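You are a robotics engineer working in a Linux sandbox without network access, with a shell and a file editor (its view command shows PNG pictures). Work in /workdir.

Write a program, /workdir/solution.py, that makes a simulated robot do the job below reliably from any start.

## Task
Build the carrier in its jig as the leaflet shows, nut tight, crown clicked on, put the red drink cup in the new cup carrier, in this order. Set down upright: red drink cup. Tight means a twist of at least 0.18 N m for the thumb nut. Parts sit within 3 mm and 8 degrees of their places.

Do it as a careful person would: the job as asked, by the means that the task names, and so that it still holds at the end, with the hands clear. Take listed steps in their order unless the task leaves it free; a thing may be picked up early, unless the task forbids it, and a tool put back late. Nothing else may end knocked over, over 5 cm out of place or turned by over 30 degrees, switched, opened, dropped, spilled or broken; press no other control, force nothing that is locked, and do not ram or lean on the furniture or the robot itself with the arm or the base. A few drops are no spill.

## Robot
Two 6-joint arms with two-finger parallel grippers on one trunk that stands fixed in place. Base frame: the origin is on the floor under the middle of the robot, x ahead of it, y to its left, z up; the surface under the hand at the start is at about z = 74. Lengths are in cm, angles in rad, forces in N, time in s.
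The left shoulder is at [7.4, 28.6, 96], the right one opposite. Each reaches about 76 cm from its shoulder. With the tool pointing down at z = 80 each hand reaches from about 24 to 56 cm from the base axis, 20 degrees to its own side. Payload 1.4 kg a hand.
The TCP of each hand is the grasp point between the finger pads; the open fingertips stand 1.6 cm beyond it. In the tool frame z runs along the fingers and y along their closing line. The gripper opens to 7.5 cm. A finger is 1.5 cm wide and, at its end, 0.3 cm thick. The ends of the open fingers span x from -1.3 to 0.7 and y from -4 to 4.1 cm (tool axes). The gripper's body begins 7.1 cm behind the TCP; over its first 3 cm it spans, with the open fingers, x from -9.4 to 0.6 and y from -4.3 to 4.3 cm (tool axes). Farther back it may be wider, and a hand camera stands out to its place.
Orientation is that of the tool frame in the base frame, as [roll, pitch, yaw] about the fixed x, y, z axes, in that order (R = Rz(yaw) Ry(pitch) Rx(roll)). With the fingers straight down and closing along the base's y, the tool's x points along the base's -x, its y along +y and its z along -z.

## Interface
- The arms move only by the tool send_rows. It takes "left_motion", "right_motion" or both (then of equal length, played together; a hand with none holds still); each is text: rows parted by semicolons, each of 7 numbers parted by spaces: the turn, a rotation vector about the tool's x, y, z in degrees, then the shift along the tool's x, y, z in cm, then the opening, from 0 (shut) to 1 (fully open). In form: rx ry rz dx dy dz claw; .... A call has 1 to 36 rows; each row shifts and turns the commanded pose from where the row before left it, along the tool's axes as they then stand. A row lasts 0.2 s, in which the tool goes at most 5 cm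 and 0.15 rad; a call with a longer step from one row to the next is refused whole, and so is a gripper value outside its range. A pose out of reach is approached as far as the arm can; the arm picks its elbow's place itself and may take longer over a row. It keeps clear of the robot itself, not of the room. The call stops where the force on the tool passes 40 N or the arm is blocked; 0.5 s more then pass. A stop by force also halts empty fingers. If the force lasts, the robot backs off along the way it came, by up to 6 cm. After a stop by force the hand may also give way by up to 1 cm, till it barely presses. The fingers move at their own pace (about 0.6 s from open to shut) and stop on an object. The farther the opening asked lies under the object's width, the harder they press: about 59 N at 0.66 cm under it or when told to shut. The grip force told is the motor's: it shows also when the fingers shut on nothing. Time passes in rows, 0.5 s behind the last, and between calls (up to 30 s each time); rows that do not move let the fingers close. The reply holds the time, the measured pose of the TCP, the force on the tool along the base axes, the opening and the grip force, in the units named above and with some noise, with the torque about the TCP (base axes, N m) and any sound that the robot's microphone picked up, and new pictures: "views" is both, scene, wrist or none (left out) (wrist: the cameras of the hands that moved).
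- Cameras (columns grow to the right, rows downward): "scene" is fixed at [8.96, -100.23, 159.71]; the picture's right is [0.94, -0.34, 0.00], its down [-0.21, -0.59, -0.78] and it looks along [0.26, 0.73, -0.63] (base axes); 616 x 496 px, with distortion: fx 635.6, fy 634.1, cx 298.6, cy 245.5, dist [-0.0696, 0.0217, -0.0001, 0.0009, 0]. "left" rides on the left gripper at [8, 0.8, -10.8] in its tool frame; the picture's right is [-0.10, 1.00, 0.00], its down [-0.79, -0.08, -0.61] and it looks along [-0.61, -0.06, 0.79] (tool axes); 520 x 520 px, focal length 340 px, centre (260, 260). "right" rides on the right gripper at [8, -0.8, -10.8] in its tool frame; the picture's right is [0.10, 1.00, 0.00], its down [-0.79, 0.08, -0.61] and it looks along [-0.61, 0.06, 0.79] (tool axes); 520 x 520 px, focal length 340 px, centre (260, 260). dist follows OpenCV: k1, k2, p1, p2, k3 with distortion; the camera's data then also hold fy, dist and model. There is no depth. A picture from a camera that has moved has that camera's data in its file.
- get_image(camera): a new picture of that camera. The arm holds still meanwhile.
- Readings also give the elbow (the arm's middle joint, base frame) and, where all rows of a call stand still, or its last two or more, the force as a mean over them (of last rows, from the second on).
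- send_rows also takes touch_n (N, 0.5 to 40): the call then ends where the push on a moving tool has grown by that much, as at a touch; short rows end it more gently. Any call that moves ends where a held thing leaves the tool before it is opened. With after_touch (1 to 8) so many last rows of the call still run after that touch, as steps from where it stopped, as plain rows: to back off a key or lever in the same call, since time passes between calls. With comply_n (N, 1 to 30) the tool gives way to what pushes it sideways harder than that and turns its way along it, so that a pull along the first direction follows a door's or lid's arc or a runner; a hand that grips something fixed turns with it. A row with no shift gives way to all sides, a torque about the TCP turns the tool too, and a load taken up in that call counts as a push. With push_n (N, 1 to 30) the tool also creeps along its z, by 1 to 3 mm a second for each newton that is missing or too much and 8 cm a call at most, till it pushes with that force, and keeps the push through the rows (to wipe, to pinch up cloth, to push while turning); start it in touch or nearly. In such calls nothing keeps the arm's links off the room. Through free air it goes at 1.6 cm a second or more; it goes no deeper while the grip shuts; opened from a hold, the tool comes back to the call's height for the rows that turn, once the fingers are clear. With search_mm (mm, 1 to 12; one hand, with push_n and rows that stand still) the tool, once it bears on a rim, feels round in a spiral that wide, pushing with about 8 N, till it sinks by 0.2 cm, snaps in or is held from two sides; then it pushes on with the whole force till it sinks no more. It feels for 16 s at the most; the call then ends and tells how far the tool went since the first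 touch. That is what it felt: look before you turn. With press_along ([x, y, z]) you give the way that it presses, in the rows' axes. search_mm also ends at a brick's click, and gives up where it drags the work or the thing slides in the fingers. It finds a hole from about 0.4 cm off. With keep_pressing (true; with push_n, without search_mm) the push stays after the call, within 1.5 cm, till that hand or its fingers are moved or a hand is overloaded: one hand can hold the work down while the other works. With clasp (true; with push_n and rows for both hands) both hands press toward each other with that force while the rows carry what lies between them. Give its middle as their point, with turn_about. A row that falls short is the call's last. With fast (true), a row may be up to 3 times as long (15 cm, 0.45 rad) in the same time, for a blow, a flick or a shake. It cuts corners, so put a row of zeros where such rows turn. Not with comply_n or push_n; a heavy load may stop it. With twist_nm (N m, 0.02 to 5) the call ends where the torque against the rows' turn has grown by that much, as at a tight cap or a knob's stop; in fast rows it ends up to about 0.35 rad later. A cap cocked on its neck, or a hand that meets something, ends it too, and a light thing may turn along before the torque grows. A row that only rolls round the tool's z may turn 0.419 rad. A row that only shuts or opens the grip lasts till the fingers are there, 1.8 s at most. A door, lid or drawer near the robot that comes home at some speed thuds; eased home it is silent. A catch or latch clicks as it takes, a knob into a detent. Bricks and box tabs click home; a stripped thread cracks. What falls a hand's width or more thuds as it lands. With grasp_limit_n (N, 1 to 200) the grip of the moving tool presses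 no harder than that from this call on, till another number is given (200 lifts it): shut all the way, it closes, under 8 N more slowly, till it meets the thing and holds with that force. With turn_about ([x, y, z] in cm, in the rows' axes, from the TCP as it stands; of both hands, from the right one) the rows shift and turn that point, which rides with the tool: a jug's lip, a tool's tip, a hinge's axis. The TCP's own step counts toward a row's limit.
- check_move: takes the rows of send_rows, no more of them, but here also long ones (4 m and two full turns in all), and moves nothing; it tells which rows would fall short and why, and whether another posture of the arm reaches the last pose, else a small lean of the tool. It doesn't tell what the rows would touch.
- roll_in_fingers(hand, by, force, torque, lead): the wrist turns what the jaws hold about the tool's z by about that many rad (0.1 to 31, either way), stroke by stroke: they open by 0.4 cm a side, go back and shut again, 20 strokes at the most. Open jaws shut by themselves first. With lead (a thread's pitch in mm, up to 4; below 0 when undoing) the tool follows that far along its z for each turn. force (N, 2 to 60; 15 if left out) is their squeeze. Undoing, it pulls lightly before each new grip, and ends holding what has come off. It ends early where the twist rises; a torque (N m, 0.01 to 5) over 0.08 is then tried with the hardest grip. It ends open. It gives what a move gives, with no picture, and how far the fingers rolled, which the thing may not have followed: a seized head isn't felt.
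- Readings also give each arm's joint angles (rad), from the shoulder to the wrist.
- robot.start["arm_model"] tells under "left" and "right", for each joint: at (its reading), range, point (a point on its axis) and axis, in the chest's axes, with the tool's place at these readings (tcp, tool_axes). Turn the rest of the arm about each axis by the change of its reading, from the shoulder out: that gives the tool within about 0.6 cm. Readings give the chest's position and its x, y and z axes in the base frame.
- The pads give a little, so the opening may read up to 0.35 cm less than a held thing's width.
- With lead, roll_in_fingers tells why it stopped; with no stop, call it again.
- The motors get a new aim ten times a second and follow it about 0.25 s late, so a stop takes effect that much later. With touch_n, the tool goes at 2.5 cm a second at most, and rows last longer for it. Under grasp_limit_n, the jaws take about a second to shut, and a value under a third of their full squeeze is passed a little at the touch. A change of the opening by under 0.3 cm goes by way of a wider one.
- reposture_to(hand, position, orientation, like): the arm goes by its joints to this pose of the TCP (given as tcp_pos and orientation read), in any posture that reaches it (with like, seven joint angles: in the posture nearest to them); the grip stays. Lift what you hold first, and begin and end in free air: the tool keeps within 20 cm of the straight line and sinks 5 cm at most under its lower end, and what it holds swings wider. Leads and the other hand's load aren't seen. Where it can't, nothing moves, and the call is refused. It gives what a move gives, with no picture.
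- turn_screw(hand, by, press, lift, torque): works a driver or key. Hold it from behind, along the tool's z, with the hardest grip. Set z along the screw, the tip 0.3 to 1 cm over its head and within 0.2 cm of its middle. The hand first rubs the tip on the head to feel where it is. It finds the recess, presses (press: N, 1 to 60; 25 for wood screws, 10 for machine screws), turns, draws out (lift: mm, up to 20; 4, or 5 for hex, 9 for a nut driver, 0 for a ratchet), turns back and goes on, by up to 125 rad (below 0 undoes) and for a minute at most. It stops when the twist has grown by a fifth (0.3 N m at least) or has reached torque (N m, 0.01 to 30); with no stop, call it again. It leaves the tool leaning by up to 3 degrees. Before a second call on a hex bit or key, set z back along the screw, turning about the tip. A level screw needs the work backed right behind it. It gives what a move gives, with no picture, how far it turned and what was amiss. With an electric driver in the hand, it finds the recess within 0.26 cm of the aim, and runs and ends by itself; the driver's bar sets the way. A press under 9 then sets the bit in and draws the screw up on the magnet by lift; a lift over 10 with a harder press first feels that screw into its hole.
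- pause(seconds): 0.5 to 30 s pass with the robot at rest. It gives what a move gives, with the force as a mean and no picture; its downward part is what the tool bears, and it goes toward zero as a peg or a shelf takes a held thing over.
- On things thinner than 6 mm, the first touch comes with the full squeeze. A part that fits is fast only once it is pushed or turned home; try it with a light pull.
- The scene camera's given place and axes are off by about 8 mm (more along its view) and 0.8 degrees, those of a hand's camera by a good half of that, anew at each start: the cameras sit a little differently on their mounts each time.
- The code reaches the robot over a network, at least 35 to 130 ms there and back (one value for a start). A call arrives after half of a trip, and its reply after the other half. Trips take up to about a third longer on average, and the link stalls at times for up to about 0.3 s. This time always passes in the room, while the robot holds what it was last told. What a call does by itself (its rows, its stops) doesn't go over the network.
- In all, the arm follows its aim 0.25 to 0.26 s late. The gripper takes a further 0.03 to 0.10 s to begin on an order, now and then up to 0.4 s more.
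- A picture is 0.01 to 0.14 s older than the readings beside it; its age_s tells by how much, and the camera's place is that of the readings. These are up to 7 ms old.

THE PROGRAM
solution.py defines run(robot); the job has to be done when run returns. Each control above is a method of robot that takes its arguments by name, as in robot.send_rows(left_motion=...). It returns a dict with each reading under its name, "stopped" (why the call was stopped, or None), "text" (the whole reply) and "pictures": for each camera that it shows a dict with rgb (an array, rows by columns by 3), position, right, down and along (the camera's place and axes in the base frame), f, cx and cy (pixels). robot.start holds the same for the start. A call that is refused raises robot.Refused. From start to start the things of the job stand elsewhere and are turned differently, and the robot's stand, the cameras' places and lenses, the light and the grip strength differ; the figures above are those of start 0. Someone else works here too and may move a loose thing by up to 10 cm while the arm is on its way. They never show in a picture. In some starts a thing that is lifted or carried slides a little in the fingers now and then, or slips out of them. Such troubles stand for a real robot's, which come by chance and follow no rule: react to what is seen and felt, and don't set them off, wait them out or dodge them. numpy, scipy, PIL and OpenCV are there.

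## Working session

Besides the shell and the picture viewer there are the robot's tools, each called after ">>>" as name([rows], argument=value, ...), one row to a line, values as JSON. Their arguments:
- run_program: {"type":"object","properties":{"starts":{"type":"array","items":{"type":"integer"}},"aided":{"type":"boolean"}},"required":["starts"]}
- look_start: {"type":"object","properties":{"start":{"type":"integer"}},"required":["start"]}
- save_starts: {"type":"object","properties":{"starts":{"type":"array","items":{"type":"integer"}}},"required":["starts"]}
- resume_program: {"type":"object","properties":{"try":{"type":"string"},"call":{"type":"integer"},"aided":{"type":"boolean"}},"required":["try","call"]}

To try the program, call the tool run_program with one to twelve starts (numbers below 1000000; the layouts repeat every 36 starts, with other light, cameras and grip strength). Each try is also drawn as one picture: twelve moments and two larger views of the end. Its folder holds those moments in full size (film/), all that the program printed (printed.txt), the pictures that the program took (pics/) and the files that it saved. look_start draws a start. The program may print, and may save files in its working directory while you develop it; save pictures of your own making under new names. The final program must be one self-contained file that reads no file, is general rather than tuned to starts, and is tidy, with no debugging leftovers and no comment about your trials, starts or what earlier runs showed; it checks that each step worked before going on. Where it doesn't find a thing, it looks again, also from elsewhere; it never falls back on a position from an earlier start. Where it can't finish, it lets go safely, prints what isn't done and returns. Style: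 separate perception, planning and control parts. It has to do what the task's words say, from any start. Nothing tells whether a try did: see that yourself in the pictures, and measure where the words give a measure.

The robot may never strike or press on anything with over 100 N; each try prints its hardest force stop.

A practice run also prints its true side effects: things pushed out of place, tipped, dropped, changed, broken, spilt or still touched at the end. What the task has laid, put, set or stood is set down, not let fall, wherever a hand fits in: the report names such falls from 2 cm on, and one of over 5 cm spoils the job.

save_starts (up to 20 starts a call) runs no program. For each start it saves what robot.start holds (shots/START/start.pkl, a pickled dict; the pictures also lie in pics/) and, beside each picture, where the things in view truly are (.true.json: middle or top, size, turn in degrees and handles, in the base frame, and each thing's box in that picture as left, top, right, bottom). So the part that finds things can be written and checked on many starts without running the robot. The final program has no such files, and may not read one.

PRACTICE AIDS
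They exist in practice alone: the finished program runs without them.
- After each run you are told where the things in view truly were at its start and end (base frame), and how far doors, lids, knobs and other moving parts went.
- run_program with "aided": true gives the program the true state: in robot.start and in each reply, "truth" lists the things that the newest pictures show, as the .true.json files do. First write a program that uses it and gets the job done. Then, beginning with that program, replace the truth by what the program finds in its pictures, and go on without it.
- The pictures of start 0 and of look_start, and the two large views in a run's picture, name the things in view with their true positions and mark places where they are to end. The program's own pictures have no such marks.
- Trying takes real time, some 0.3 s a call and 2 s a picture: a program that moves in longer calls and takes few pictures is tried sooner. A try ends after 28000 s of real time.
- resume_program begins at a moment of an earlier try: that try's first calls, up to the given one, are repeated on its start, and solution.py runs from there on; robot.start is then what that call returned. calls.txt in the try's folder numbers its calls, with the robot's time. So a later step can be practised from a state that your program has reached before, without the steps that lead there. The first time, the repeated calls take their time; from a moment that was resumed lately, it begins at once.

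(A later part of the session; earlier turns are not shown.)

```bash
cd /workdir && cat src/45_sight.py
```

```text
# ======================================================================================
# Perception: following known things and finding the others
# ======================================================================================

class Sight:
    """Reads pictures into the estimate."""

    SUPPORT = {"sole": 0.6, "crown": 0.55, "cup": 0.55, "nut": 0.55, "jig": 0.58}

    def __init__(self, estimate):
        self.estimate = estimate

    def read(self, picture, empty=False):
        """Follow all known things. Tells for each whether it is at its place; None if it is out of view."""
        if empty:
            self.calibrate(picture)
        picture.mask_gripper(self.estimate.mount(picture.hand))
        picture.mask_deck(self.estimate.camera(picture.hand))
        self.align(picture)
        seen = {thing: self.follow(picture, thing) for thing in self.estimate.known()}
        for thing, there in seen.items():
            if there is not None:
                thing.misses = 0 if there else thing.misses + 1
        return seen

    def edges(self, picture, thing, place, solids=None):
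        estimate = self.estimate
        camera = estimate.camera(picture.hand)
        eye = apply(inverse(place), camera[:3, 3])
        contours = [contour for solid in solids or thing.shape.solids for contour in solid.contours(eye)]
        blockers, ray = [(thing.shape, place)], unit(camera[:3, 3] - place[:3, 3])
        for other in estimate.known():
            where = estimate.place(other)
            apart = np.linalg.norm(np.cross(where[:3, 3] - place[:3, 3], ray))
            if other is not thing and not other.shape.flat and \
                    apart < 1.4 * (thing.shape.radius + other.shape.radius) + other.shape.height:
                blockers.append((other.shape, where))
        return Edges(picture, camera, contours, place, blockers)

    def in_view(self, picture, thing):
        place = self.estimate.place(thing)
        local = apply(inverse(self.estimate.camera(picture.hand)), place[:3, 3])
        return (abs(local[:2]).max() < 0.8 * local[2] + 1.5 * thing.shape.radius and np.linalg.norm(local) < 62
                and self.edges(picture, thing, place).share > 0.2)

    def floor(self, picture, point, radius):
        """The covariance of what one fit gets wrong however many edges it has."""
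        sight = point - self.estimate.camera(picture.hand)[:3, 3]
        pixel = np.linalg.norm(sight) / picture.focal
        floor = np.diag([(0.6 * pixel / radius) ** 2] * 3 + [(0.2 * pixel) ** 2] * 3)
        floor[3:, 3:] += np.outer(sight, sight) * (0.2 * pixel / radius) ** 2
        return floor

    def calibrate(self, picture):
        """Find from the empty fingers' contours how the camera sits on its hand."""
        estimate, hand, contours = self.estimate, picture.hand, []
        for finger in finger_contours(hand, picture.width):
            middle = finger[[1, 2, 5]].mean(0)
            for a, b, count in zip(finger, finger[1:], (12, 10, 2, 4, 8, 8)):
                points = a + (np.arange(count)[:, None] + 0.5) / count * (b - a)
                out = (a + b) / 2 - middle if count < 5 else np.sign(middle[1]) * (1 if a[0] > 0 else -1) * Y
                contours.append((points, np.tile(b - a, (count, 1)), np.tile(out, (count, 1)), "dark", 1.0))
        tool, camera = estimate.tool(hand), estimate.camera(hand)
        rows = estimate.tool_rows(hand, tool[:3, 3]) - estimate.camera_rows(hand, tool[:3, 3])
        root = np.linalg.cholesky(estimate.doubt(rows) + self.floor(picture, tool[:3, 3], 4.0))
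        fit = fit_edges(lambda twist: Edges(picture, camera, contours, nudged(tool, twist), masked=False), root)
        if fit and fit.support > 0.6 and fit.surprise < 30:
            estimate.absorb(rows, root, fit)

    def align(self, picture):
        """Set the camera roughly right on all large things at once, so that none is mistaken alone."""
        estimate = self.estimate
        things = [thing for thing in estimate.known() if thing.shape.radius > 4 and not thing.holder
                  and not thing.misses and self.in_view(picture, thing)]
        if len(things) < 2:
            return
        origin = things[0].pose[:3, 3]
        rows = estimate.thing_rows(things[0]) - estimate.camera_rows(picture.hand, origin)
        if not things[0].shape.period:
            rows[2] = estimate.thing_rows(estimate["jig"])[2] - estimate.camera_rows(picture.hand, origin)[2]

        def edges_at(twist):
            move = nudged(pose(origin), twist) @ pose(-origin)
            first, *others = [self.edges(picture, thing, move @ thing.pose) for thing in things]
            return first.join(others, origin + twist[3:])

        fit = fit_edges(edges_at, np.linalg.cholesky(2 * estimate.doubt(rows) + self.floor(picture, origin, 5.0)))
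        if fit and fit.support > 0.5:
            estimate.impose(rows, fit.twist, [0.4 * DEG] * 3 + [0.12] * 3, wary=False)

    def match(self, picture, thing):
        estimate = self.estimate
        place = estimate.place(thing)
        rows = estimate.thing_rows(thing) - estimate.camera_rows(picture.hand, place[:3, 3])
        root = np.linalg.cholesky(estimate.doubt(rows) + self.floor(picture, place[:3, 3], thing.shape.radius))
        return rows, root, fit_edges(lambda twist: self.edges(picture, thing, nudged(place, twist)), root)

    def convincing(self, thing, fit):
        return fit is not None and fit.support > self.SUPPORT.get(thing.name, 0.65) and fit.surprise < 28

    def follow(self, picture, thing):
        if not self.in_view(picture, thing):
            return None
        rows, root, fit = self.match(picture, thing)
        if thing.name == "sole" and not (thing.built or thing.holder) and fit and self.orient(picture, thing, fit):
            rows, root, fit = self.match(picture, thing)
        if fit is None or fit.share < 0.2:
            return None
        if not self.convincing(thing, fit) and fit.share > 0.45:
            before = self.estimate.covariance.copy()
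            self.estimate.loosen(thing, [1.5 * DEG] * 3 + [0.2] * 3)
            rows, root, wider = self.match(picture, thing)
            if self.convincing(thing, wider) and wider.support > min(fit.support + 0.1, 0.8):
                fit = wider
            else:
                self.estimate.covariance = before
        if self.convincing(thing, fit):
            self.estimate.absorb(rows, root, fit)
            thing.sightings += 1
            if not (thing.built or thing.holder or thing.shape.flat):
                self.rest(thing)
            return True
        place = self.estimate.place(thing)
        near = np.linalg.norm((place - self.estimate.camera(picture.hand))[:3, 3]) < 30 + 6 * thing.shape.radius
        return False if fit.share > 0.45 and near and (thing.holder or not self.grazes(picture, place)) else None

    def grazes(self, picture, place):
        """Whether the camera is so low that a thing at this place would show against the room."""
        return unit((self.estimate.camera(picture.hand) - place)[:3, 3])[2] < 0.33

    def orient(self, picture, thing, fit):
        """A round thing's narrow key is easily mistaken, so try it at all headings. True if another is better."""
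        place, keys = nudged(thing.pose, fit.twist), [s for s in thing.shape.solids if not s.outline.radius]
        turns, scores = np.arange(0, 360, 2) * DEG, []
        for turn in turns:
            edges = self.edges(picture, thing, place @ pose(turn=rot(turn * Z)), keys)
            offsets, clear = edges.measure(2.5) if len(edges.points) else (0, np.zeros(0))
            scores.append(edges.weights @ (clear * np.exp(-(offsets / 1.8) ** 2) - 0.3))
        best = int(np.argmax(scores))
        log("    orient", round(turns[best] / DEG), scores[best], scores[0])  #D
        if scores[best] < max(scores[-1], *scores[:2]) + 1.5:
            return False
        self.estimate.loosen(thing, [0, 0, 2 * DEG, 0.1, 0.1, 0])
        thing.pose = thing.pose @ pose(turn=rot(turns[best] * Z + fit.twist[2] * Z))
        return True

    def rest(self, thing):
        """A loose thing that seems to rest flat on the table or a board is taken to do so."""
        estimate, shape, levels = self.estimate, thing.shape, [TABLE]
        for other in estimate.known():
            point = apply(inverse(other.pose), thing.pose[:3, 3]) * [1, 1, 0]
            if other.built and gap(other.pose, thing.pose) < other.shape.radius + shape.radius:
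                return
            if other.shape.flat and other.shape.solids[0].depth(point + 0.6 * Z) > -0.3:
                top = TABLE + other.shape.height
                levels = [top, top + {"washer": 0.8, "magnet": -0.8}.get(thing.kind, 0)]
        rows, axis = estimate.thing_rows(thing), thing.pose[:3, 2]
        if shape.waist and abs(axis[2]) < 0.5:
            tilts, slant, foot = np.cross(axis, Z)[None], -axis[2:], thing.pose[2, 3] - shape.radius
        else:
            tilts, slant = np.eye(3)[:2], np.cross(axis, Z)[:2] * np.sign(axis[2])
            foot = thing.pose[2, 3] - shape.height * (axis[2] < 0)
        doubt, misses = np.sqrt(estimate.doubt(rows)[5, 5]), np.array(levels) - foot
        miss = misses[abs(misses).argmin()]
        if np.linalg.norm(slant) < 4 * DEG + 0.1 / shape.radius and doubt < 0.25 and abs(miss) < 0.15 + 2 * doubt:
            estimate.impose(np.vstack([tilts @ rows[:3], rows[5]]), np.r_[slant, miss],
                            [0.3 * DEG] * len(slant) + [0.03], wary=False)

    # ---- finding

    def spots(self, picture, thing):
        """Places (x, y, z, heading) where the thing may show."""
        camera, shape, spots = self.estimate.camera(picture.hand), thing.shape, []
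        if thing.last is not None and shape.radius > 3 and not shape.flat and self.over_jig(thing.last):
            spots = [(*thing.last[:2, 3], z, heading(thing.last))
                     for z in seat_height(thing.name) + np.arange(0.3, 5.0, 1.0) if z < thing.last[2, 3] + 1]
        if not shape.colour:
            return spots + self.scan(picture, thing)
        ranked, middle = [], shape.height * (0.6 if thing.name == "cup" else 0.3)
        for pixel, area in picture.blobs(shape.colour):
            ends = [picture.on_level(camera, pixel, TABLE + middle + z) for z in (7.0, 0.7)]
            if ends[0] is None or np.linalg.norm(ends[1] - camera[:3, 3]) > 52 + shape.radius or area <= 25:
                continue
            for point in self.landings(thing, np.linspace(*ends, 43) - middle * Z):
                size = np.sqrt(area / np.pi) * apply(inverse(camera), point)[2] / picture.focal / shape.radius
                if (0.35 if shape.radius > 3 else 0.5) < size < 1.9:
                    ranked.append((abs(np.log(size)), (*point, 0.0)))
        return spots + [spot for _, spot in sorted(ranked)[:5]]

    def over_jig(self, place):
        jig = self.estimate["jig"]
        return jig.pose is not None and gap(place, jig.pose) < jig.shape.radius + 2

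    def landings(self, thing, line):
        """The points of a falling line at which a small stray part would rest on what is built, else its end."""
        inside = np.zeros(len(line), bool)
        if thing.last is not None and thing.shape.radius < 3:
            for other in self.estimate.known():
                for solid in other.shape.solids if other.built else ():
                    inside |= solid.depth(apply(inverse(other.pose), line)) > 0
        return line[1:][inside[1:] & ~inside[:-1]][:3] if inside.any() else line[-1:]

    def scan(self, picture, thing):
        """Slide the thing's edges over all of the table that the picture shows."""
        shape, camera, found = thing.shape, self.estimate.camera(picture.hand), []
        step, tile = (0.6, 12.0) if shape.flat else (0.35, 7.0)
        line = np.arange(-tile / 2, tile / 2, step)
        shifts = np.array(np.meshgrid(line, line, 0)).reshape(3, -1).T
        turns = np.arange(-shape.period / 2, shape.period / 2, 0.9 / shape.radius) if shape.period else [0]
        for x, y in itertools.product(np.arange(22, 76, tile), np.arange(-60, 64, tile)):
            middle = np.array([x, y, TABLE + (0 if shape.flat else 0.8)])
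            if np.linalg.norm(middle - camera[:3, 3]) > 54 or not picture.shows(picture.project(camera, middle + shifts[::7])).any():
                continue
            for turn in turns:
                place = pose(middle, rot(turn * Z))
                eye = apply(inverse(place), camera[:3, 3])
                contours = [contour for solid in shape.solids for contour in solid.contours(eye)]
                edges = Edges(picture, camera, contours, place, masked=False)
                if edges.share > 0.4:
                    score = edges.scan(shifts, 48) * edges.share ** 0.5
                    found.append((score.max(), (*(middle + shifts[score.argmax()]), turn)))
        spots = []
        for score, spot in sorted(found, reverse=True):
            if score > 0.25 and len(spots) < 4 and not self.taken(thing, pose(spot[:3])) and \
                    all(np.hypot(spot[0] - other[0], spot[1] - other[1]) > 1.5 for other in spots):
                spots.append(spot)
        return spots

    def guesses(self, thing, spot):
        """Poses in which a thing may rest at a spot, each with its spread."""
        (x, y, z, turn), shape = spot, thing.shape
        tilt, rise = {"cup": (1, 0.4), "crown": (6, 0.6), "washer": (2, 0.7)}.get(thing.kind, (2, 0.6))
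        if shape.flat:
            z, tilt, rise = TABLE, 0.1, 0.03
        elif z < TABLE + 1:
            z += {"cup": -0.6, "washer": 0.9}.get(thing.kind, 0)
        else:
            tilt = 7
        sideways = 0.2 * shape.radius if shape.colour else 0.4 if z < TABLE + 1 else 0.8
        spread = np.array([tilt * DEG, tilt * DEG, 8 * DEG if shape.period else 1e-3, sideways, sideways, rise])
        headings = {"sole": np.arange(-180, 180, 45) * DEG, "jig": np.array([0, -25, 25]) * DEG}.get(thing.kind, [turn])
        found = [(pose((x, y, z), rot(angle * Z)), spread) for angle in headings]
        if shape.waist:
            if not shape.reversible:
                found.append((pose((x, y, z + shape.height), rot(np.pi * X)), spread))
            for angle in np.arange(0, 180 if shape.reversible else 360, 45) * DEG:
                lying = pose((x, y, z + shape.radius), rot(angle * Z) @ rot(np.pi / 2 * Y))
                found.append((lying @ pose(-shape.waist * Z), spread + [0, 0, 14 * DEG, 0, 0, 0]))
        return found

    def overlap(self, picture, thing, place):
        """How well a thing's silhouette and the patch of its colour cover each other."""
        camera, drawn = self.estimate.camera(picture.hand), np.zeros_like(picture.free)
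        for solid in thing.shape.solids:
            rims = picture.project(camera, apply(place, np.vstack([solid.rim(z)[0] for z in (solid.bottom, solid.top)])))
            cv2.fillConvexPoly(drawn, cv2.convexHull(np.round(rims).astype(np.int32)), 1)
        near = cv2.dilate(drawn, np.ones((1 + int(0.8 * np.sqrt(drawn.sum())),) * 2, np.uint8)) & picture.free
        coloured, drawn = picture.tone(thing.shape.colour)[near > 0] > 0.4, drawn[near > 0] > 0
        return (coloured & drawn).sum() / max((coloured | drawn).sum(), 1)

    def candidates(self, picture, thing, spots):
        """The convincing fits at these spots, best first: (merit, pose, the guess, its spread)."""
        estimate, hand, found = self.estimate, picture.hand, []
        for place, spread in [guess for spot in spots for guess in self.guesses(thing, spot)]:
            if self.taken(thing, place) or self.grazes(picture, place):
                continue
            sight, slide = place[:3, 3] - estimate.camera(hand)[:3, 3], np.eye(6)
            slide[3:, 3:] = np.outer(sight / min(sight[2], -0.3 * np.linalg.norm(sight)), Z)
            doubt = estimate.doubt(estimate.camera_rows(hand, place[:3, 3])) + np.diag(spread ** 2)
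            doubt = slide @ doubt @ slide.T + np.diag(spread ** 2 * [0, 0, 0, 1, 1, 0])
            fit = fit_edges(lambda twist: self.edges(picture, thing, nudged(place, twist)), np.linalg.cholesky(doubt))
            if self.convincing(thing, fit) and fit.share > 0.45 and not self.taken(thing, nudged(place, fit.twist)):
                fitted, merit = nudged(place, fit.twist), fit.merit
                if thing.shape.waist:
                    faint_collar = 0.06 * (fitted[2, 2] < -0.8)
                    merit += self.overlap(picture, thing, fitted) - 0.2 * fit.share + faint_collar
                found.append((merit, fitted, place, spread))
        return sorted(found, key=lambda candidate: -candidate[0])

    def adopt(self, picture, thing, fitted, place, spread):
        """Begin anew with a thing at a fitted pose. False if it does not hold up."""
        estimate, resting = self.estimate, [0, 1, 5]
        estimate.set(thing, fitted, [0.5, 0.5, 0.5, 8, 8, 8])
        rows = estimate.thing_rows(thing) - estimate.camera_rows(picture.hand, fitted[:3, 3])
        estimate.impose(rows, np.zeros(6), [0.1 / thing.shape.radius ** 0.5] * 3 + [0.3, 0.3, 0.3 + 0.5 / thing.shape.radius])
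        estimate.impose(estimate.thing_rows(thing)[resting], twist_between(thing.pose, place)[resting], spread[resting])
        if not self.follow(picture, thing):
            thing.pose = None
        return thing.pose is not None

    def find(self, picture, thing):
        """Look for a thing all over the picture."""
        found = self.candidates(picture, thing, self.spots(picture, thing))
        return bool(found) and self.adopt(picture, thing, *found[0][1:])

    def review(self, picture, thing):
        """From nearby, check which way up a part is that may topple."""
        waist, foot = apply(thing.pose, thing.shape.waist * Z), apply(thing.pose, thing.shape.points)[:, 2].min()
        found = self.candidates(picture, thing, [(*waist[:2], foot, 0.0)])
        likeness = [fitted[:3, 2] @ thing.pose[:3, 2] for _, fitted, *_ in found]
        alike = [merit for (merit, *_), like in zip(found, likeness) if (abs(like) if thing.shape.reversible else like) > 0.9]
        log("    review", [(round(c[0], 2), round(like, 1)) for c, like in zip(found, likeness)][:4])  #D
        if found and found[0][0] > max(alike, default=0) + 0.03:
            self.adopt(picture, thing, *found[0][1:])

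    def taken(self, thing, place):
        """Whether a place is off the table or holds another thing. A stray part may lie on what is built."""
        jig = self.estimate["jig"]
        edge = 14 if jig.pose is None or thing is jig else jig.pose[0, 3] - APRON + 0.7 * thing.shape.radius - 3
        if not (edge < place[0, 3] < 78 and abs(place[1, 3]) < 68):
            return True
        stray = thing.last is not None and (thing.shape.radius < 3 or place[2, 3] > seat_height(thing.name) - 0.6)
        for other in self.estimate.known():
            beneath = other.built and stray and other.shape is not thing.shape
            if other is not thing and not other.holder and not beneath and other.shape.flat == thing.shape.flat and \
                    gap(place, other.pose) < 0.75 * (other.shape.radius + thing.shape.radius) + 0.3:
                return True
        return False
```

```bash
cd /workdir && cat src/50_plan.py; cat dev/build.py; cat dev/t_sup.py; cat dev/lib.py
```

```text
# ======================================================================================
# Planning: grips, free paths and places to look from
# ======================================================================================

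TIP = np.array([0.05, 0.0, 1.7])


@dataclass
class Grip:
    """tool is the tool's pose in the part's frame; the widths are the part's and the fingers' beside it."""
    tool: np.ndarray
    width: float
    approach: float
    release: float
    cost: float = 0.0


def make_grip(point, yaw, pitch, roll, *widths, cost=0.0):
    """The fingertips meet at point; roll leans the closing line."""
    turn = rot(yaw * DEG * Z) @ rot(roll * DEG * X) @ pointing(0, pitch * DEG)
    point = rot(yaw * DEG * Z) @ point
    return Grip(pose(point - turn @ TIP, turn), *widths, cost + (pitch / 22) ** 2 + (pitch < 0) * 0.3)


def grips(kind):
    """All the ways to hold a part. Round parts get one heading here, as any other is alike."""
    pitches, sides = (-45, -49) if kind == "cup" else range(-27, 39, 5), (-1, 1)
    table = {
        "sole": [((0, 0, 0.7), yaw, 0, *((1.55, 3.6, 2.6) if yaw % 180 else (2.15, 4.2, 3.2))) for yaw in (0, 90, -90)],
        "ballast": [((0, 0, 0.05), yaw, 0, 5.2, 7.0, 6.2) for yaw in (90, -90)],
        "magnet": [((0, 0, 1.0), 0, 0, 1.6, 3.4, 2.0)],
        "shell": [((0, 5.16 * side, 2.65), 0, 0, 0.4, 2.0, 1.4) for side in sides],
        "washer": [((0, 0, -0.3), 0, 0, 3.2, 5.0, 4.0)],
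        "nut": [((0, 0, 0.35), 0, 0, 2.6, 4.4, 3.4)],
        "crown": [((0, 3.6 * side, 2.75), 0, -19 * side, 0.9, 2.6, 2.0) for side in sides],
        "cup": [((-1.0, 0, 3.0), 0, 0, 6.4, FULL_OPENING, FULL_OPENING)],
    }
    return [make_grip(np.array(point), yaw, pitch, roll, *widths)
            for point, yaw, roll, *widths in table[kind] for pitch in pitches]


def slant(tools):
    """The level way that a hand draws back for each cm it rises. One that reaches in under a rim goes along its fingers."""
    return (tools[..., :3, 2] / tools[..., 2, 2:3] - Z) * ramp(tools[..., 2, :1], 0.58, 0.66)


def gripper_points(hand, width):
    """Points on the fingers, the gripper's body and the camera, in tool axes."""
    points = []
    for z in (1.7, 1.2, 0.7, 0.2, -0.4, -1.0, -1.8, -2.7, -3.8, -5.0):
        back = np.interp(z, (-5, -2.7, 0.25, 1.7), (-6.3, -4.4, -1.96, -0.57))
        thick = np.interp(z, (-5, -1, 1.7), (2.4, 0.78, 0.32))
        for x in np.linspace(back, 0.5, 3 + int(-back / 1.2)):
            points += [(x, side * (width / 2 + y), z) for side in (-1, 1) for y in (0, thick)]
    points += itertools.product((-9.4, -6, -3, 0.6), (-4.6, -1.5, 1.5, 4.6), (-7.1, -10))
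    return np.vstack([points, camera_mount(hand)[:3, 3] + list(itertools.product((-2, 2), repeat=3))])


@dataclass
class Move:
    """One way to carry a part: who holds it how, and how its frame is spun about its axis at both ends."""
    hand: str
    grip: Grip
    lift_spin: float
    set_spin: float
    cost: float


class Planner:
    RISE = 6.0
    LEANS = np.array([43, 36, 25, 0, -20, -29, -35]) * DEG
    YAWS = np.arange(-180, 180, 20) * DEG

    def __init__(self, estimate):
        self.estimate, self.margin = estimate, 0.3

    def clearance(self, points, ignore=(), table=True):
        """How far these points (base frame) stay from the table and all resting things."""
        points = points.reshape(-1, 3)
        least = points[:, 2].min() - TABLE if table else 9.0
        for shape, place in [(t.shape, t.pose) for t in self.estimate.known() if not t.holder and t not in ignore]:
            near = points[(points[:, 2] < place[2, 3] + shape.height + 3)
                          & (np.hypot(*(points[:, :2] - place[:2, 3]).T) < 1.45 * shape.radius + 4)]
            if len(near):
                local = apply(inverse(place), near)
                least = min(least, *(-solid.depth(local).max() for solid in shape.solids))
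        return least

    def room(self, hand, joints):
        """The angle left to the joints' limits or, at 10 cm a radian, to the robot's body."""
        kinematics = self.estimate.kinematics[hand]
        return np.minimum(kinematics.room(joints), np.nan_to_num(kinematics.body_gap(kinematics.forward(joints)) - self.margin) / 10)

    def strain(self, hand, tools):
        """How awkward tool poses are for an arm; infinite where it cannot take them."""
        joints = self.estimate.readings(hand, tools)
        room = self.room(hand, joints)
        stretch = np.maximum(1.0 - joints[..., 2], 0)
        eyes = (tools @ camera_mount(hand))[..., :3, 3]
        blind = behind_deck(eyes, (tools @ pose(TIP))[..., :3, 3] - eyes, 1.0)
        cost = 5 * stretch ** 2 + 0.25 * joints[..., 5] ** 2 + 2 * (joints[..., 4] - np.pi / 2) ** 2 + blind
        return np.where(room > 0.05, cost + 0.05 / (abs(room) + 0.02), np.inf)

    def easiest(self, hand, tools, thing, width, need, extra=0.0):
        """Of a stack of tool poses at a thing, the cost and the index of the easiest one to come down on."""
        costs = self.strain(hand, tools) + extra
        ways = Z + slant(tools)
        costs += 0.15 * sum(self.strain(hand, shifted(tools, self.RISE * way)) for way in (0.5 * Z, ways))
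        points, best = gripper_points(hand, width), (np.inf, 0)
        for i in np.argsort(costs):
            if costs[i] >= best[0]:
                break
            swept = apply(tools[i], points) + np.array([0, 0.8, 2])[:, None, None] * ways[i]
            room = self.clearance(swept[swept[..., 2] > swept[0, :, 2].min() + 0.3], [thing])
            if room > need:
                best = min(best, (costs[i] + 6 * max(0.5 - room, 0), i))
        return best

    def spins(self, thing, lifting):
        """The turns about its axis that leave a thing as it is. The washer's ledge leaves room on two sides only."""
        board = self.estimate["crown board"]
        board = board.last if board.pose is None else board.pose
        if thing.name == "washer" and lifting and board is not None and thing.pose[2, 3] > TABLE + 0.9 and gap(thing.pose, board) < 13:
            return heading(board) - heading(thing.pose) + np.array([0, -12, 12, -24, 24, 180, 168, 192]) * DEG
        return np.arange(0, 2 * np.pi - 1e-6, thing.shape.period or 10 * DEG)

    def moves(self, thing, start, goal):
        """The ways to carry a thing from start to goal in one grip, best first.

        To keep the cup level on its way, the wrist stays rolled to one side."""
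        found, lifts, sets = [], self.spins(thing, True), self.spins(thing, False)
        starts, goals = (np.array([spun(place, spin) for spin in spins]) for place, spins in ((start, lifts), (goal, sets)))
        for hand, grip, side in itertools.product(HANDS, grips(thing.kind), (1, -1) if thing.name == "cup" else (0,)):
            ends = starts @ grip.tool, goals @ grip.tool
            barred = [np.where(side * self.estimate.readings(hand, tools)[:, 5] < 0, np.inf, 0) for tools in ends]
            cost, first = self.easiest(hand, ends[0], thing, grip.approach, 0.1, barred[0])
            if cost < np.inf:
                more, last = self.easiest(hand, ends[1], thing, grip.release, 0.0, barred[1])
                if more < np.inf:
                    found.append(Move(hand, grip, lifts[first], sets[last], 0.5 * cost + more + grip.cost))
        return sorted(found, key=lambda move: move.cost)

    def free_spots(self, thing, near, count):
        """Some points of the bare table, between its edge and the leaflet; the roomiest and nearest first."""
        spots, chosen, reach, middle = [], [], thing.shape.radius + 1.0, self.estimate["jig"].pose[0, 3]
        ring = np.vstack([circle(radius).points[::3] for radius in (0.4 * reach, reach)])
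        ring = np.c_[ring, np.full(len(ring), 0.6)]
        for x, y in itertools.product(np.arange(max(25, middle - APRON + 6), middle + 3, 2.0), np.arange(-44, 45, 2.0)):
            room = self.clearance(ring + (x, y, TABLE), [thing], table=False)
            if room > 0.5:
                spots.append((np.hypot(x - near[0], y - near[1]) + 4 * max(3 - room, 0), x, y))
        for _, x, y in sorted(spots):
            if len(chosen) < count and all(np.hypot(x - other[0], y - other[1]) > 5 for other in chosen):
                chosen.append(np.array([x, y, TABLE]))
        return chosen

    def relay(self, thing, goal):
        """A move to a place on the table from which another grip or hand takes the thing to its goal."""
        options = []
        for spot in self.free_spots(thing, (36, goal[1, 3] / 2 + thing.pose[1, 3] / 4), 10):
            for turn in (heading(thing.pose), heading(goal))[:2 if thing.shape.period else 1]:
                place = pose(spot, rot(turn * Z))
                first = len(options) < 3 and gap(place, thing.pose) > 3 and self.moves(thing, thing.pose, place)
                second = first and self.moves(thing, place, goal)
                if second:
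                    options.append((first[0].cost + second[0].cost, first[0], place))
        return min(options, key=lambda option: option[0], default=(np.inf, None, None))

    def landings(self, thing, held, axes, spots):
        """Tool poses that put a held thing on the table: at each spot, with the given axes turned to each heading."""
        points = apply(pose(turn=axes) @ held, thing.shape.points)
        foot = np.r_[points.mean(0)[:2], points[:, 2].min()]
        return np.array([pose(spot, rot(yaw * Z)) @ pose(-foot, axes) for spot in spots for yaw in self.YAWS])

    def aside(self, thing):
        """A tool pose that sets a held thing down on the table, as level as can be; None if there is none."""
        tool, place = self.estimate.tool(thing.holder), self.estimate.place(thing)
        spots = self.free_spots(thing, place[:2, 3], 8)
        for share in (1, 0.5, 0) if spots else ():
            axes = rot(share * np.cross(place[:3, 2], Z)) @ tool[:3, :3]
            tools = self.landings(thing, thing.pose, axes, spots)
            far = 0.1 * np.linalg.norm(tools[:, :2, 3] - tool[:2, 3], axis=1) + (1 - tools[:, :3, 1] @ tool[:3, 1])
            cost, best = self.easiest(thing.holder, tools, thing, 2 * thing.shape.radius * (thing.shape.radius < 4.5) + 2, 0.0, far)
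            if cost < np.inf:
                return tools[best]
        return None

    def leaning(self, thing, place, pitch, endwise=False):
        """Tool poses that take a toppled part across its waist, or end to end, with the hand leaning by pitch."""
        waist = apply(place, (thing.shape.height / 2 if endwise else thing.shape.waist) * Z)
        foot = apply(place, thing.shape.points)[:, 2].min()
        along, tools = np.arctan2(place[1, 2], place[0, 2]) + endwise * np.pi / 2, []
        for yaw in (along, along + np.pi) if abs(place[2, 2]) < 0.96 else self.YAWS:
            axes = pointing(yaw, pitch)
            tip = waist + 0.55 * axes[:, 2]
            tip[2] = max(tip[2], foot + 0.08 + 0.55 * abs(np.sin(pitch)))
            tools.append(pose(tip - axes @ TIP, axes))
        return np.array(tools)

    def toppled_grips(self, thing):
        """The grips that fit round a toppled part: (cost, hand, grip)."""
        for hand, pitch, endwise in itertools.product(HANDS, self.LEANS, (False, True)[:1 + (abs(thing.pose[2, 2]) < 0.3)]):
            tools = self.leaning(thing, thing.pose, pitch, endwise)
            width = thing.shape.height if endwise else 2 * thing.shape.radius
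            for group in tools[:, None] if len(tools) == 2 else [tools]:
                for spare in (1.6, 0.8):
                    cost, best = self.easiest(hand, group, thing, width + spare, 0.06 * spare)
                    if cost < np.inf:
                        grip = Grip(inverse(thing.pose) @ group[best], width, width + spare, width + 1.6)
                        yield cost + 3 * (1.6 - spare), hand, grip
                        break

    def tumble(self, thing):
        """A move that turns a toppled part toward upright by leaning the hand, and the tool's pose to let go at.

        One such move turns it by a quarter at most: from upside down onto its side, or from there upright.
        Where that cannot be, it brings the part to a roomier place."""
        options = []
        for (cost, hand, grip), last in itertools.product(self.toppled_grips(thing), self.LEANS):
            tilt = lean(pose(turn=pointing(0, last)) @ inverse(grip.tool)) / DEG
            tilt = min(tilt, 180 - tilt) if thing.shape.reversible else tilt
            left = tilt / 6 if tilt < 25 else 12 + abs(tilt - 90) / 6 if 70 < tilt < 108 else 30 if tilt > 170 else np.inf
            options.append((0.3 * cost + left, hand, grip, last, 70 < tilt < 108))
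        spots, best = self.free_spots(thing, (thing.pose[:2, 3] + (34, 0)) / 2, 8), (np.inf, None, None)
        for cost, hand, grip, last, lying in sorted(options, key=lambda option: option[0]):
            if cost >= best[0] or not spots:
                break
            held = inverse(grip.tool)
            tools = self.landings(thing, held, pointing(0, last), spots)
            more, index = self.easiest(hand, tools, thing, grip.release, 0.1, self.raising(thing, tools @ held) if lying else 0.0)
            if cost + 0.3 * more < best[0]:
                best = cost + 0.3 * more, Move(hand, grip, 0, 0, cost), tools[index]
        return best[1:]

    def raising(self, thing, places):
        """How awkward it would be to begin standing a part up that lies at each of these places."""
        tools = np.array([[self.leaning(thing, place, pitch)[side] for place in places] for pitch, side in ((36 * DEG, 1), (-35 * DEG, 0))])
        return np.min([self.strain(hand, stack) for hand in HANDS for stack in tools], axis=0)

    def stroke(self, place, height, busy):
        """A move that turns the fingertips clockwise about the vertical over a place, if as easy with the busy hand."""
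        found = []
        for hand, pitch, half in itertools.product(HANDS, range(0, 31, 2), (50 * DEG, 35 * DEG)):
            grip = make_grip(height * Z, 0, pitch, 0, 2.6, 4.2, 4.2)
            outward = np.arctan2(*(place[:3, 3] - self.estimate.kinematics[hand].base)[1::-1])
            tools = np.array([pose(place[:3, 3] + rise * Z, rot((outward + share * half) * Z)) @ grip.tool
                              for rise in (0, 3) for share in (-1, 0, 1)])
            cost = self.strain(hand, tools).mean() + (pitch / 10) ** 2 - half + 0.4 * (hand != busy)
            found.append(Move(hand, grip, outward + half, outward - half, cost))
        return min(found, key=lambda move: move.cost)

    def view(self, hand, point, distance, pitches=range(0, 36, 5), headings=(0, -20, 20, -45, 45)):
        """A tool pose whose camera has the point in the free part of its picture; None if there is none."""
        base = self.estimate.kinematics[hand].base
        outward, options = np.arctan2(*(point - base)[1::-1]), []
        for pitch, turn, far in itertools.product(pitches, headings, (1, 1.15, 1.35)):
            axes = pointing(outward + turn * DEG, pitch * DEG)
            eye = point - far * distance * axes @ [-np.sin(15 * DEG), 0, np.cos(15 * DEG)]
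            tool = pose(eye - axes @ camera_mount(hand)[:3, 3], axes)
            options.append((0.4 * self.strain(hand, tool) + (pitch / 20) ** 2 + (turn / 45) ** 2 + 5 * (far - 1), tool))
        for cost, tool in sorted(options, key=lambda option: option[0]):
            if cost < np.inf and self.clearance(apply(tool, gripper_points(hand, FULL_OPENING))) > 2.5:
                return tool
        return None

    def line(self, hand, start, goal, step=1.0):
        """Joint readings along the straight way between two tool poses."""
        twist = twist_between(start, goal)
        count = int(max(np.linalg.norm(twist[3:]), 25 * np.linalg.norm(twist[:3])) / step) + 1
        return self.estimate.readings(hand, np.array([nudged(start, twist * (i + 1) / count) for i in range(count)]))

    def across(self, hand, first, last, load):
        """Joint readings from one tool pose to another: by the joints, but with no dip and no tipping of the load."""
        estimate = self.estimate
        ends = estimate.readings(hand, np.array([first, last]))
        shares = np.linspace(0, 1, int(np.ptp(ends, axis=0).max() / 0.025) + 2)[:, None]
        plain = ends[0] + shares * (ends[1] - ends[0])
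        tools = estimate.tool(hand, plain)
        if load:
            axes = unit((first @ load.pose)[:3, 2] * (1 - shares) + (last @ load.pose)[:3, 2] * shares)
            for tool, axis in zip(tools, axes):
                tool[:3, :3] = rot(np.cross((tool @ load.pose)[:3, 2], axis)) @ tool[:3, :3]
        tools[:, 2, 3] = np.maximum(tools[:, 2, 3], first[2, 3] + shares[:, 0] * (last[2, 3] - first[2, 3]))
        level = estimate.readings(hand, tools)
        for share in (1, 0.5, 0):
            joints = plain + share * np.nan_to_num(level - plain)
            if (self.room(hand, joints) > -0.02).all() and abs(np.diff(joints, axis=0)).max() < 0.12:
                return joints
        return None

    def route(self, hand, goal, width):
        """Joint readings along a free way to a tool pose: up, across and down. None if there is none."""
        estimate = self.estimate
        start, body = estimate.tool(hand), gripper_points(hand, width)
        load = estimate.load(hand)
        if load:
            body = np.vstack([body, apply(load.pose, load.shape.points)])
        if self.room(hand, estimate.readings(hand, goal)) < -0.02:
            return None
        best = (-np.inf, None)
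        floors = [apply(end, body)[:, 2].min() for end in (start, goal)]
        wanted = min(1.5, *(0.8 * self.clearance(apply(end, body)) for end in (start, goal)))
        low = [0, 3.5, 5, 6.5, 8] if load or gap(start, goal) < 6 else []
        for level in TABLE + np.array(low + [10, 12, 15, 7, 0]):
            ends = [self.raised(hand, end, level - floor) for end, floor in zip((start, goal), floors)]
            across = self.across(hand, *ends, load)
            if across is None:
                continue
            tools, count = estimate.tool(hand, across), len(across)
            if load and load.name == "cup" and max(map(lean, tools @ load.pose)) > 16 * DEG:
                continue
            room = min(self.clearance(apply(tools[::2], body)),
                       self.clearance(apply(tools[count // 4:1 - count // 4 or None:2], body)) - (count > 8) * 0.5)
            path = np.vstack([self.line(hand, start, ends[0]), across, self.line(hand, ends[1], goal)])
            if np.isfinite(path).all() and room > best[0]:
                best = room, path
            if best[0] >= wanted:
                break
        return best[1] if best[0] > min(0.3, wanted) - 1e-3 else None

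    def raised(self, hand, tool, rise):
        """The tool lifted by up to rise, drawn in or out where the arm needs that."""
        inward = unit((self.estimate.kinematics[hand].base - tool[:3, 3]) * [1, 1, 0])
        for share, draw in itertools.product((1, 0.7, 0.4), (0, 0.4, 0.8, -0.4, -0.8)):
            higher = shifted(tool, share * max(rise, 0) * (Z + draw * inward))
            if self.room(hand, self.estimate.readings(hand, higher)) > 0.02:
                return higher
        return tool
import glob,sys,json
src=''.join(open(f).read() for f in sorted(glob.glob('/workdir/src/[0-9]*.py')))
if 'final' in sys.argv:
    src=''.join(l for l in src.splitlines(True) if not l.rstrip().endswith('#D'))
else:
    src+=open('/workdir/dev/hooks.py').read()
    json.dump(dict(a.split('=') for a in sys.argv[1:] if '=' in a),open('/workdir/dev/cfg.json','w'))
compile(src,'solution.py','exec')
open('/workdir/solution.py','w').write(src)
from lib import *
run,name=sys.argv[1:3];ims=[]
for n in map(int,sys.argv[3:]):
    E,S,pic,d=restore(run,n);t=E[name]
    if t.pose is None: t.pose=t.last
    o=f'{n} {t.holder} '
    for slack in (0,1,2.5,5):
        cov=E.covariance.copy();E.loosen(t,slack*np.array([3*DEG,4*DEG,3*DEG,.15,.04,.25]))
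        rows,root,f=S.match(pic,t);E.covariance=cov
        o+=f'| {f.support:.2f} s{f.surprise:.0f} sh{f.share:.2f} {f.twist[3:]} ' if f else '| none'
    print(o);ims.append(zoomed(S,pic,t,380))
cv2.imwrite('m1.png',np.hstack(ims))
import sys,glob,time; sys.path.insert(0,'/workdir/dev')
import ex,kin0
from mont import mont
for _f in sorted(glob.glob('/workdir/src/[0-9]*.py')): exec(compile(open(_f).read(),_f,'exec'))
np.set_printoptions(precision=2,suppress=True,linewidth=170)
def overlay(S,pic,things=None,z=1):
    E=S.estimate;im=cv2.resize(pic.rgb[...,::-1].copy(),None,fx=z,fy=z,interpolation=cv2.INTER_CUBIC)
    for t in things or E.known():
        if t.pose is None: continue
        e=S.edges(pic,t,E.place(t))
        if len(e.points)<1: continue
        o,c=e.measure(2.0)
        for u,ok in zip(e.pixels,(abs(o)<1.1)&(c>.3)):
            cv2.circle(im,tuple(np.round(((u+.5)*z-.5)*4).astype(int)),4,(255,0,255) if ok else (255,255,0),-1,cv2.LINE_AA,2)
    return im
TN={'carrier jig':'jig','carrier sole':'sole','ballast weight':'ballast','sensor magnet':'magnet','carrier shell':'shell','washer':'washer','thumb nut':'nut','carrier crown':'crown','red drink cup':'cup','crown parts board':'crown board','sole parts board':'sole board'}
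def terr(t,place,truth):
    c=[x for x in truth if TN.get(x['name'])==t.name.rstrip(' 12')]
    if not c: return None
    m=apply(place,[.8 if t.name=='sole' else 0,0,t.shape.height/2+(.4 if t.name=='crown board' else 0)])
    x=min(c,key=lambda x:np.linalg.norm(m-x['centre']))
    return np.r_[m-x['centre'],wrap(heading(place)-(x['yaw']+90)*DEG,t.shape.period)/DEG if t.shape.period else 0,lean(place)/DEG-x['tilt']]
import pickle,functools
def log(*a): pass
@functools.lru_cache(4)
def rec(run): return ex.load(run)
def restore(run,n):
    """estimate, sight and picture as they were after the look of call n"""
    L=rec(run);ck=sorted(glob.glob(f'/workdir/runs/{run}/ck_*.pkl'));c=pickle.load(open(ck[0],'rb')) if ck else None
    st=c['start'] if c else L[0][2];off=0
    if 'arm_model' not in L[0][2] or L[0][2]['clock']>0.01: off=int(open(f'/workdir/runs/{run}/n0').read())
    S=pickle.load(open(f'/workdir/runs/{run}/ov/{n:04d}.pkl','rb'));E=Estimate(st);vars(E).update(S['est'])
    for k,t in E.things.items(): vars(t).update(S['thing '+k])
    d=L[n-off][2];h,p=list(d['pictures'].items())[0];pic=Picture(p,h,d[h+'_width']);pic.mask_gripper(E.mount(h));pic.mask_deck(E.camera(h))
    return E,Sight(E),pic,d
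def looks(run): return [int(f[-8:-4]) for f in sorted(glob.glob(f'/workdir/runs/{run}/ov/*.pkl'))]
def zoomed(S,pic,t,size=480,pad=1.25,gain=1):
    E=S.estimate;P=E.place(t);cam=E.camera(pic.hand);u=pic.project(cam,apply(P,t.shape.points))
    c=(u.min(0)+u.max(0))/2;r=(u.max(0)-u.min(0)).max()/2*pad+4;z=size/2/r
    M=np.array([[z,0,size/2-z*c[0]],[0,z,size/2-z*c[1]]])
    im=cv2.warpAffine(np.clip(pic.rgb[...,::-1]*float(gain),0,255).astype(np.uint8),M,(size,size),flags=cv2.INTER_CUBIC)
    e=S.edges(pic,t,P)
    if len(e.points):
        o,cl=e.measure(2.0)
        for p,ok in zip(e.pixels@M[:,:2].T+M[:,2],(abs(o)<1.1)&(cl>.3)): cv2.circle(im,tuple(np.round(p*4).astype(int)),5,(255,0,255) if ok else (255,255,0),-1,cv2.LINE_AA,2)
    return im
```

```bash
cd /workdir && cat dev/hooks.py; cat dev/sum.sh dev/lg.sh; ls runs | tail -8; ls runs/025_start33/ov runs/027_start33/ov 2>/dev/null; cat dev/sub.py; cat dev/t_x.py
```

```text
# ---------------- development hooks ----------------
import sys, os, json, pickle, time, traceback, copy
sys.path.insert(0, '/workdir/dev')
import ex
np.set_printoptions(precision=2, suppress=True, linewidth=200)
_D = dict(n=0, t0=time.time(), robot=None, truth={})
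_cut = 0
_LOG = open('log.txt', 'w')
TN={'carrier jig':'jig','carrier sole':'sole','ballast weight':'ballast','sensor magnet':'magnet','carrier shell':'shell','washer':'washer','thumb nut':'nut','carrier crown':'crown','red drink cup':'cup','crown parts board':'crown board','sole parts board':'sole board'}
def log(*a):
    a = [round(float(x), 2) if isinstance(x, (float, np.floating)) else x for x in a]
    print(f"{_D['n']:4d}", *a, file=_LOG, flush=True)
class _Rec(ex.Rec):
    def save(s, n, k, r):
        if n != 'start': _D['n'] += 1
        ex.Rec.save(s, n, k, r)
        snd = {a: b for a, b in r.items() if 'sound' in a or 'hear' in a}
        if snd: log('SOUND', snd)
def _overlay(S, pic):
    E = S.estimate; im = pic.rgb[..., ::-1].copy()
    for t in E.known():
        e = S.edges(pic, t, E.place(t))
        if len(e.points) < 1: continue
        o, c = e.measure(2.0)
        for u, ok in zip(e.pixels, (abs(o) < 1.1) & (c > .3)):
            cv2.circle(im, tuple(np.round(u * 4).astype(int)), 3, (255, 0, 255) if ok else (255, 255, 0), -1, cv2.LINE_AA, 2)
    return im
def debug_look(job, picture, seen):
    os.makedirs('ov', exist_ok=True)
    cv2.imwrite(f"ov/{_D['n']:04d}.jpg", _overlay(job.sight, picture)[:420])
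    E = job.estimate; out = ''
    tr = _D['robot'].last.get('truth') or []
    if isinstance(tr, dict): tr = [x for v in tr.values() for x in (v if isinstance(v, list) else [v])]
    for x in tr:
        if x['name'] == 'carrier jig': _D['jig'] = np.array(x['centre']) * [1, 1, 0] + [0, 0, 74]
    f = _D.get('focus')
    if f and f in E.things and E[f].pose is not None and 'jig' in _D and E['jig'].pose is not None:
        t = E[f]; P = E.place(t); m = apply(P, [.8 if f == 'sole' else 0, 0, t.shape.height / 2]) - E['jig'].pose[:3, 3]
        c = [x for x in tr if TN.get(x['name']) == f.rstrip(' 12')]
        if c:
            x = min(c, key=lambda x: np.linalg.norm(m + _D['jig'] - x['centre']))
            out = f"| {f} true {np.array(x['centre']) - _D['jig']} y{x['yaw'] + 90} t{x['tilt']} est {m} y{(heading(P) - heading(E['jig'].pose)) / DEG:.1f} t{lean(P) / DEG:.1f}"
    log('  look', picture.hand[0], ' '.join(('' if v else '-') + t.name.replace(' ', '')[:3] + t.name[-1] * (' ' in t.name) for t, v in seen.items() if v is not None and t.pose is not None), out)
    if os.path.exists('/workdir/dev/SAVE'): pickle.dump(_state(job), open(f"ov/{_D['n']:04d}.pkl", 'wb'))
def _plain(v):
    if isinstance(v, dict): return all(_plain(k) and _plain(x) for k, x in v.items())
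    if isinstance(v, (list, tuple, set)): return all(map(_plain, v))
    return v is None or isinstance(v, (np.ndarray, np.generic, float, int, str, bool))
def _objs(job):
    return dict(job=job, est=job.estimate, sight=job.sight, plan=job.planner, **{'arm ' + h: a for h, a in job.arms.items()}, **{'thing ' + n: t for n, t in job.estimate.things.items()})
def _state(job):
    return {k: {a: copy.deepcopy(v) for a, v in vars(o).items() if _plain(v) and a != 'reply'} for k, o in _objs(job).items()}
def debug_mark(job, name, move=None):
    log('=====', name, f"clock {_D['robot'].last['clock']:.0f} real {time.time() - _D['t0']:.0f}")
    if name in job.estimate.things: _D['focus'] = name
    if name in ('tighten', 'click'): _D['focus'] = dict(tighten='nut', click='crown')[name]
    m = move and dict(vars(move), grip=dict(vars(move.grip)))
    pickle.dump(dict(state=_state(job), n=_D['n'], start=_D['start'], name=name, move=m, focus=_D.get('focus'), jig=_D.get('jig')), open(f"ck_{_D['n']:04d}_{name.replace(' ', '_')}.pkl", 'wb'))
    stop = _D['cfg'].get('stop')
    if stop and name == stop: raise SystemExit
_run = run
def run(robot):
    cfg = _D['cfg'] = json.load(open('/workdir/dev/cfg.json'))
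    robot = _D['robot'] = _Rec(robot)
    try:
        if 'arm_model' in robot.start and robot.start['clock'] < 0.01:
            _D['start'] = {k: v for k, v in robot.start.items() if k != 'pictures'}
            if cfg.get('script'): exec(open(cfg['script']).read(), dict(globals(), job=Job(robot), robot=robot))
            else: _run(robot)
        else:
            ck = pickle.load(open(cfg['ck'], 'rb')); _D['n'] = ck['n']; open('n0', 'w').write(str(ck['n'])); _D['focus'] = ck['focus']
            if ck['jig'] is not None: _D['jig'] = ck['jig']
            robot.start = _D['start'] = ck['start']; job = Job(robot)
            for k, o in _objs(job).items(): vars(o).update(ck['state'][k])
            for a in job.arms.values(): a.reply = robot.last
            move = ck['move'] and Move(**dict(ck['move'], grip=Grip(**ck['move']['grip'])))
            if cfg.get('script'): exec(open(cfg['script']).read(), dict(globals(), job=job, move=move, robot=robot))
            else: job.build()
    except SystemExit: pass
    except Exception as e:
        log(traceback.format_exc()); print('EXC', repr(e)[:200])
    log('END', f"clock {robot.last['clock']:.0f} real {time.time() - _D['t0']:.0f}")
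for d in /workdir/runs/$1_start${2:-*}; do echo "## ${d##*/}"; awk '
/=====/ && !/over/ {printf "%s%s| %s %s ", (h>1?"x" h " ":""), q, $1, substr($3,1,4); h=0; q=""}
/ hover /{h++}
/ move /{printf "%s ", substr($(NF-2),1,1) int($NF)}
/ seated\? /{s=$0; sub(/.*\[/,"",s); sub(/\]/,"",s); n=split(s,a," "); q=sprintf("(%.1f %.1f %.0f) ",sqrt(a[1]^2+a[2]^2),a[3],a[4])}
/ tight /{s=$0; sub(/.*\[/,"",s); sub(/\]/,"",s); n=split(s,a," "); printf "z%.1f ",a[3]}
/SOUND/{s=$0; gsub(/.*: .|.}/,"",s); printf "<%s %s> ", $1, s; next}
/TROUBLE|lost|relay|Error|END|flip|NOTE/ && !/lost (sole|crown) board/{s=$0; gsub(/ +/," ",s); sub(/TROUBLE (the )?/,"!",s); printf "{%s} ", substr(s,2,80)}
END{print q}' $d/log.txt; done
# lg.sh run start from to
awk -v a=$3 -v b=$4 '$1>=a && $1<=b' /workdir/runs/$1_start$2/log.txt | grep -v "${5:-settle\|orient}" | sed 's/look \(.\) .*| [a-z 12]* true/\1 T/; s/ y[-0-9.]* t/ t/g' | tr -s ' ' | sed 's/\[ /[/g; s/ \]/]/g' | cut -c1-110
022_start31
022_start33
022_start4
023_start18
024_start18
025_start33
026_start33
027_start33
runs/025_start33/ov:
0670.jpg
0670.pkl
0672.jpg
0672.pkl
0674.jpg
0674.pkl
0680.jpg
0680.pkl
0683.jpg
0683.pkl
0685.jpg
0685.pkl
0692.jpg
0692.pkl
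0698.jpg
0698.pkl
0700.jpg
0700.pkl
0702.jpg
0702.pkl
0704.jpg
0704.pkl
0710.jpg
0710.pkl
0711.jpg
0711.pkl
0714.jpg
0714.pkl
0716.jpg
0716.pkl
0717.jpg
0717.pkl
0718.jpg
0718.pkl
0719.jpg
0719.pkl
0724.jpg
0724.pkl
0730.jpg
0730.pkl
0732.jpg
0732.pkl
0734.jpg
0734.pkl
0736.jpg
0736.pkl
0742.jpg
0742.pkl
0743.jpg
0743.pkl
0747.jpg
0747.pkl
0749.jpg
0749.pkl
0751.jpg
0751.pkl
0753.jpg
0753.pkl
0759.jpg
0759.pkl
0762.jpg
0762.pkl
0764.jpg
0764.pkl
0765.jpg
0765.pkl
0766.jpg
0766.pkl
0767.jpg
0767.pkl
0772.jpg
0772.pkl
0780.jpg
0780.pkl
0782.jpg
0782.pkl
0784.jpg
0784.pkl
0786.jpg
0786.pkl
0792.jpg
0792.pkl
0798.jpg
0798.pkl
0800.jpg
0800.pkl
0802.jpg
0802.pkl
0804.jpg
0804.pkl
0810.jpg
0810.pkl
0816.jpg
0816.pkl
0818.jpg
0818.pkl
0820.jpg
0820.pkl
0822.jpg
0822.pkl
0828.jpg
0828.pkl
0829.jpg
0829.pkl
0833.jpg
0833.pkl
0835.jpg
0835.pkl
0837.jpg
0837.pkl
0843.jpg
0843.pkl
0844.jpg
0844.pkl
0850.jpg
0850.pkl
0852.jpg
0852.pkl
0854.jpg
0854.pkl
0856.jpg
0856.pkl
0862.jpg
0862.pkl
0868.jpg
0868.pkl
0870.jpg
0870.pkl
0872.jpg
0872.pkl
0874.jpg
0874.pkl
0880.jpg
0880.pkl
0886.jpg
0886.pkl
0888.jpg
0888.pkl
0890.jpg
0890.pkl
0892.jpg
0892.pkl
0898.jpg
0898.pkl
0899.jpg
0899.pkl
0903.jpg
0903.pkl
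0905.jpg
0905.pkl
0907.jpg
0907.pkl
0909.jpg
0909.pkl
0915.jpg
0915.pkl
0916.jpg
0916.pkl
0920.jpg
0920.pkl
0922.jpg
0922.pkl
0924.jpg
0924.pkl
0930.jpg
0930.pkl
0936.jpg
0936.pkl
0938.jpg
0938.pkl
0940.jpg
0940.pkl
0942.jpg
0942.pkl
0948.jpg
0948.pkl
0949.jpg
0949.pkl
0953.jpg
0953.pkl
0955.jpg
0955.pkl
0957.jpg
0957.pkl
0964.jpg
0964.pkl
0970.jpg
0970.pkl
0972.jpg
0972.pkl
0974.jpg
0974.pkl
0976.jpg
0976.pkl
0982.jpg
0982.pkl
0983.jpg
0983.pkl

runs/027_start33/ov:
0670.jpg
0670.pkl
0672.jpg
0672.pkl
0674.jpg
0674.pkl
0680.jpg
0680.pkl
def sub(p,*pairs):
    p='/workdir/'+p;s=open(p).read()
    for a,b in zip(pairs[::2],pairs[1::2]):
        assert s.count(a)==1,(s.count(a),a[:80])
        s=s.replace(a,b)
    open(p,'w').write(s)
def cut(p,a,b,new):
    p='/workdir/'+p;s=open(p).read()
    assert s.count(a)==1,(s.count(a),a)
    i=s.index(a);j=s.index(b,i+1) if b else len(s)
    open(p,'w').write(s[:i]+new+s[j:])
from lib import *
run,name,a,b=sys.argv[1],sys.argv[2],int(sys.argv[3]),int(sys.argv[4])
L=rec(run)
import os
off=int(open(f'/workdir/runs/{run}/n0').read()) if os.path.exists(f'/workdir/runs/{run}/n0') else 0
for i in range(a,b):
    n,k,d=L[i-off];h='left' if 'left_motion' in k or k.get('hand')=='left' else 'right'
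    tr=[x for x in d.get('truth',[]) if name in x['name'] and 'centre' in x]
    print(i,len(k.get(h+'_motion','').split(';')),round(d['clock'],1),h[0],np.array(d[h+'_tcp_pos']),d[h+'_width'],d[h+'_grip_force'],np.round(d[h+'_force']),d.get('heard') or '',tr and (tr[0]['centre'],tr[0]['tilt']) if d['pictures'] else '')
```

```bash
cd /workdir/dev && python3 t_sup.py 025_start33 cup 674 677 679 681 683 2>&1 | tail
```

```text
674 None | 0.90 s1 sh1.00 [ 0.   -0.02  0.05] | 0.90 s0 sh1.00 [ 0.   -0.02  0.06] | 0.90 s0 sh1.00 [-0.   -0.02  0.06] | 0.90 s0 sh1.00 [ 0.   -0.03  0.07] 
Traceback (most recent call last):
  File "/workdir/dev/t_sup.py", line 4, in <module>
    E,S,pic,d=restore(run,n);t=E[name]
              ~~~~~~~^^^^^^^
  File "/workdir/dev/lib.py", line 32, in restore
    S=pickle.load(open(f'/workdir/runs/{run}/ov/{n:04d}.pkl','rb'));E=Estimate(st);vars(E).update(S['est'])
                  ~~~~^^^^^^^^^^^^^^^^^^^^^^^^^^^^^^^^^^^^^^^^^^^^
FileNotFoundError: [Errno 2] No such file or directory: '/workdir/runs/025_start33/ov/0677.pkl'
```

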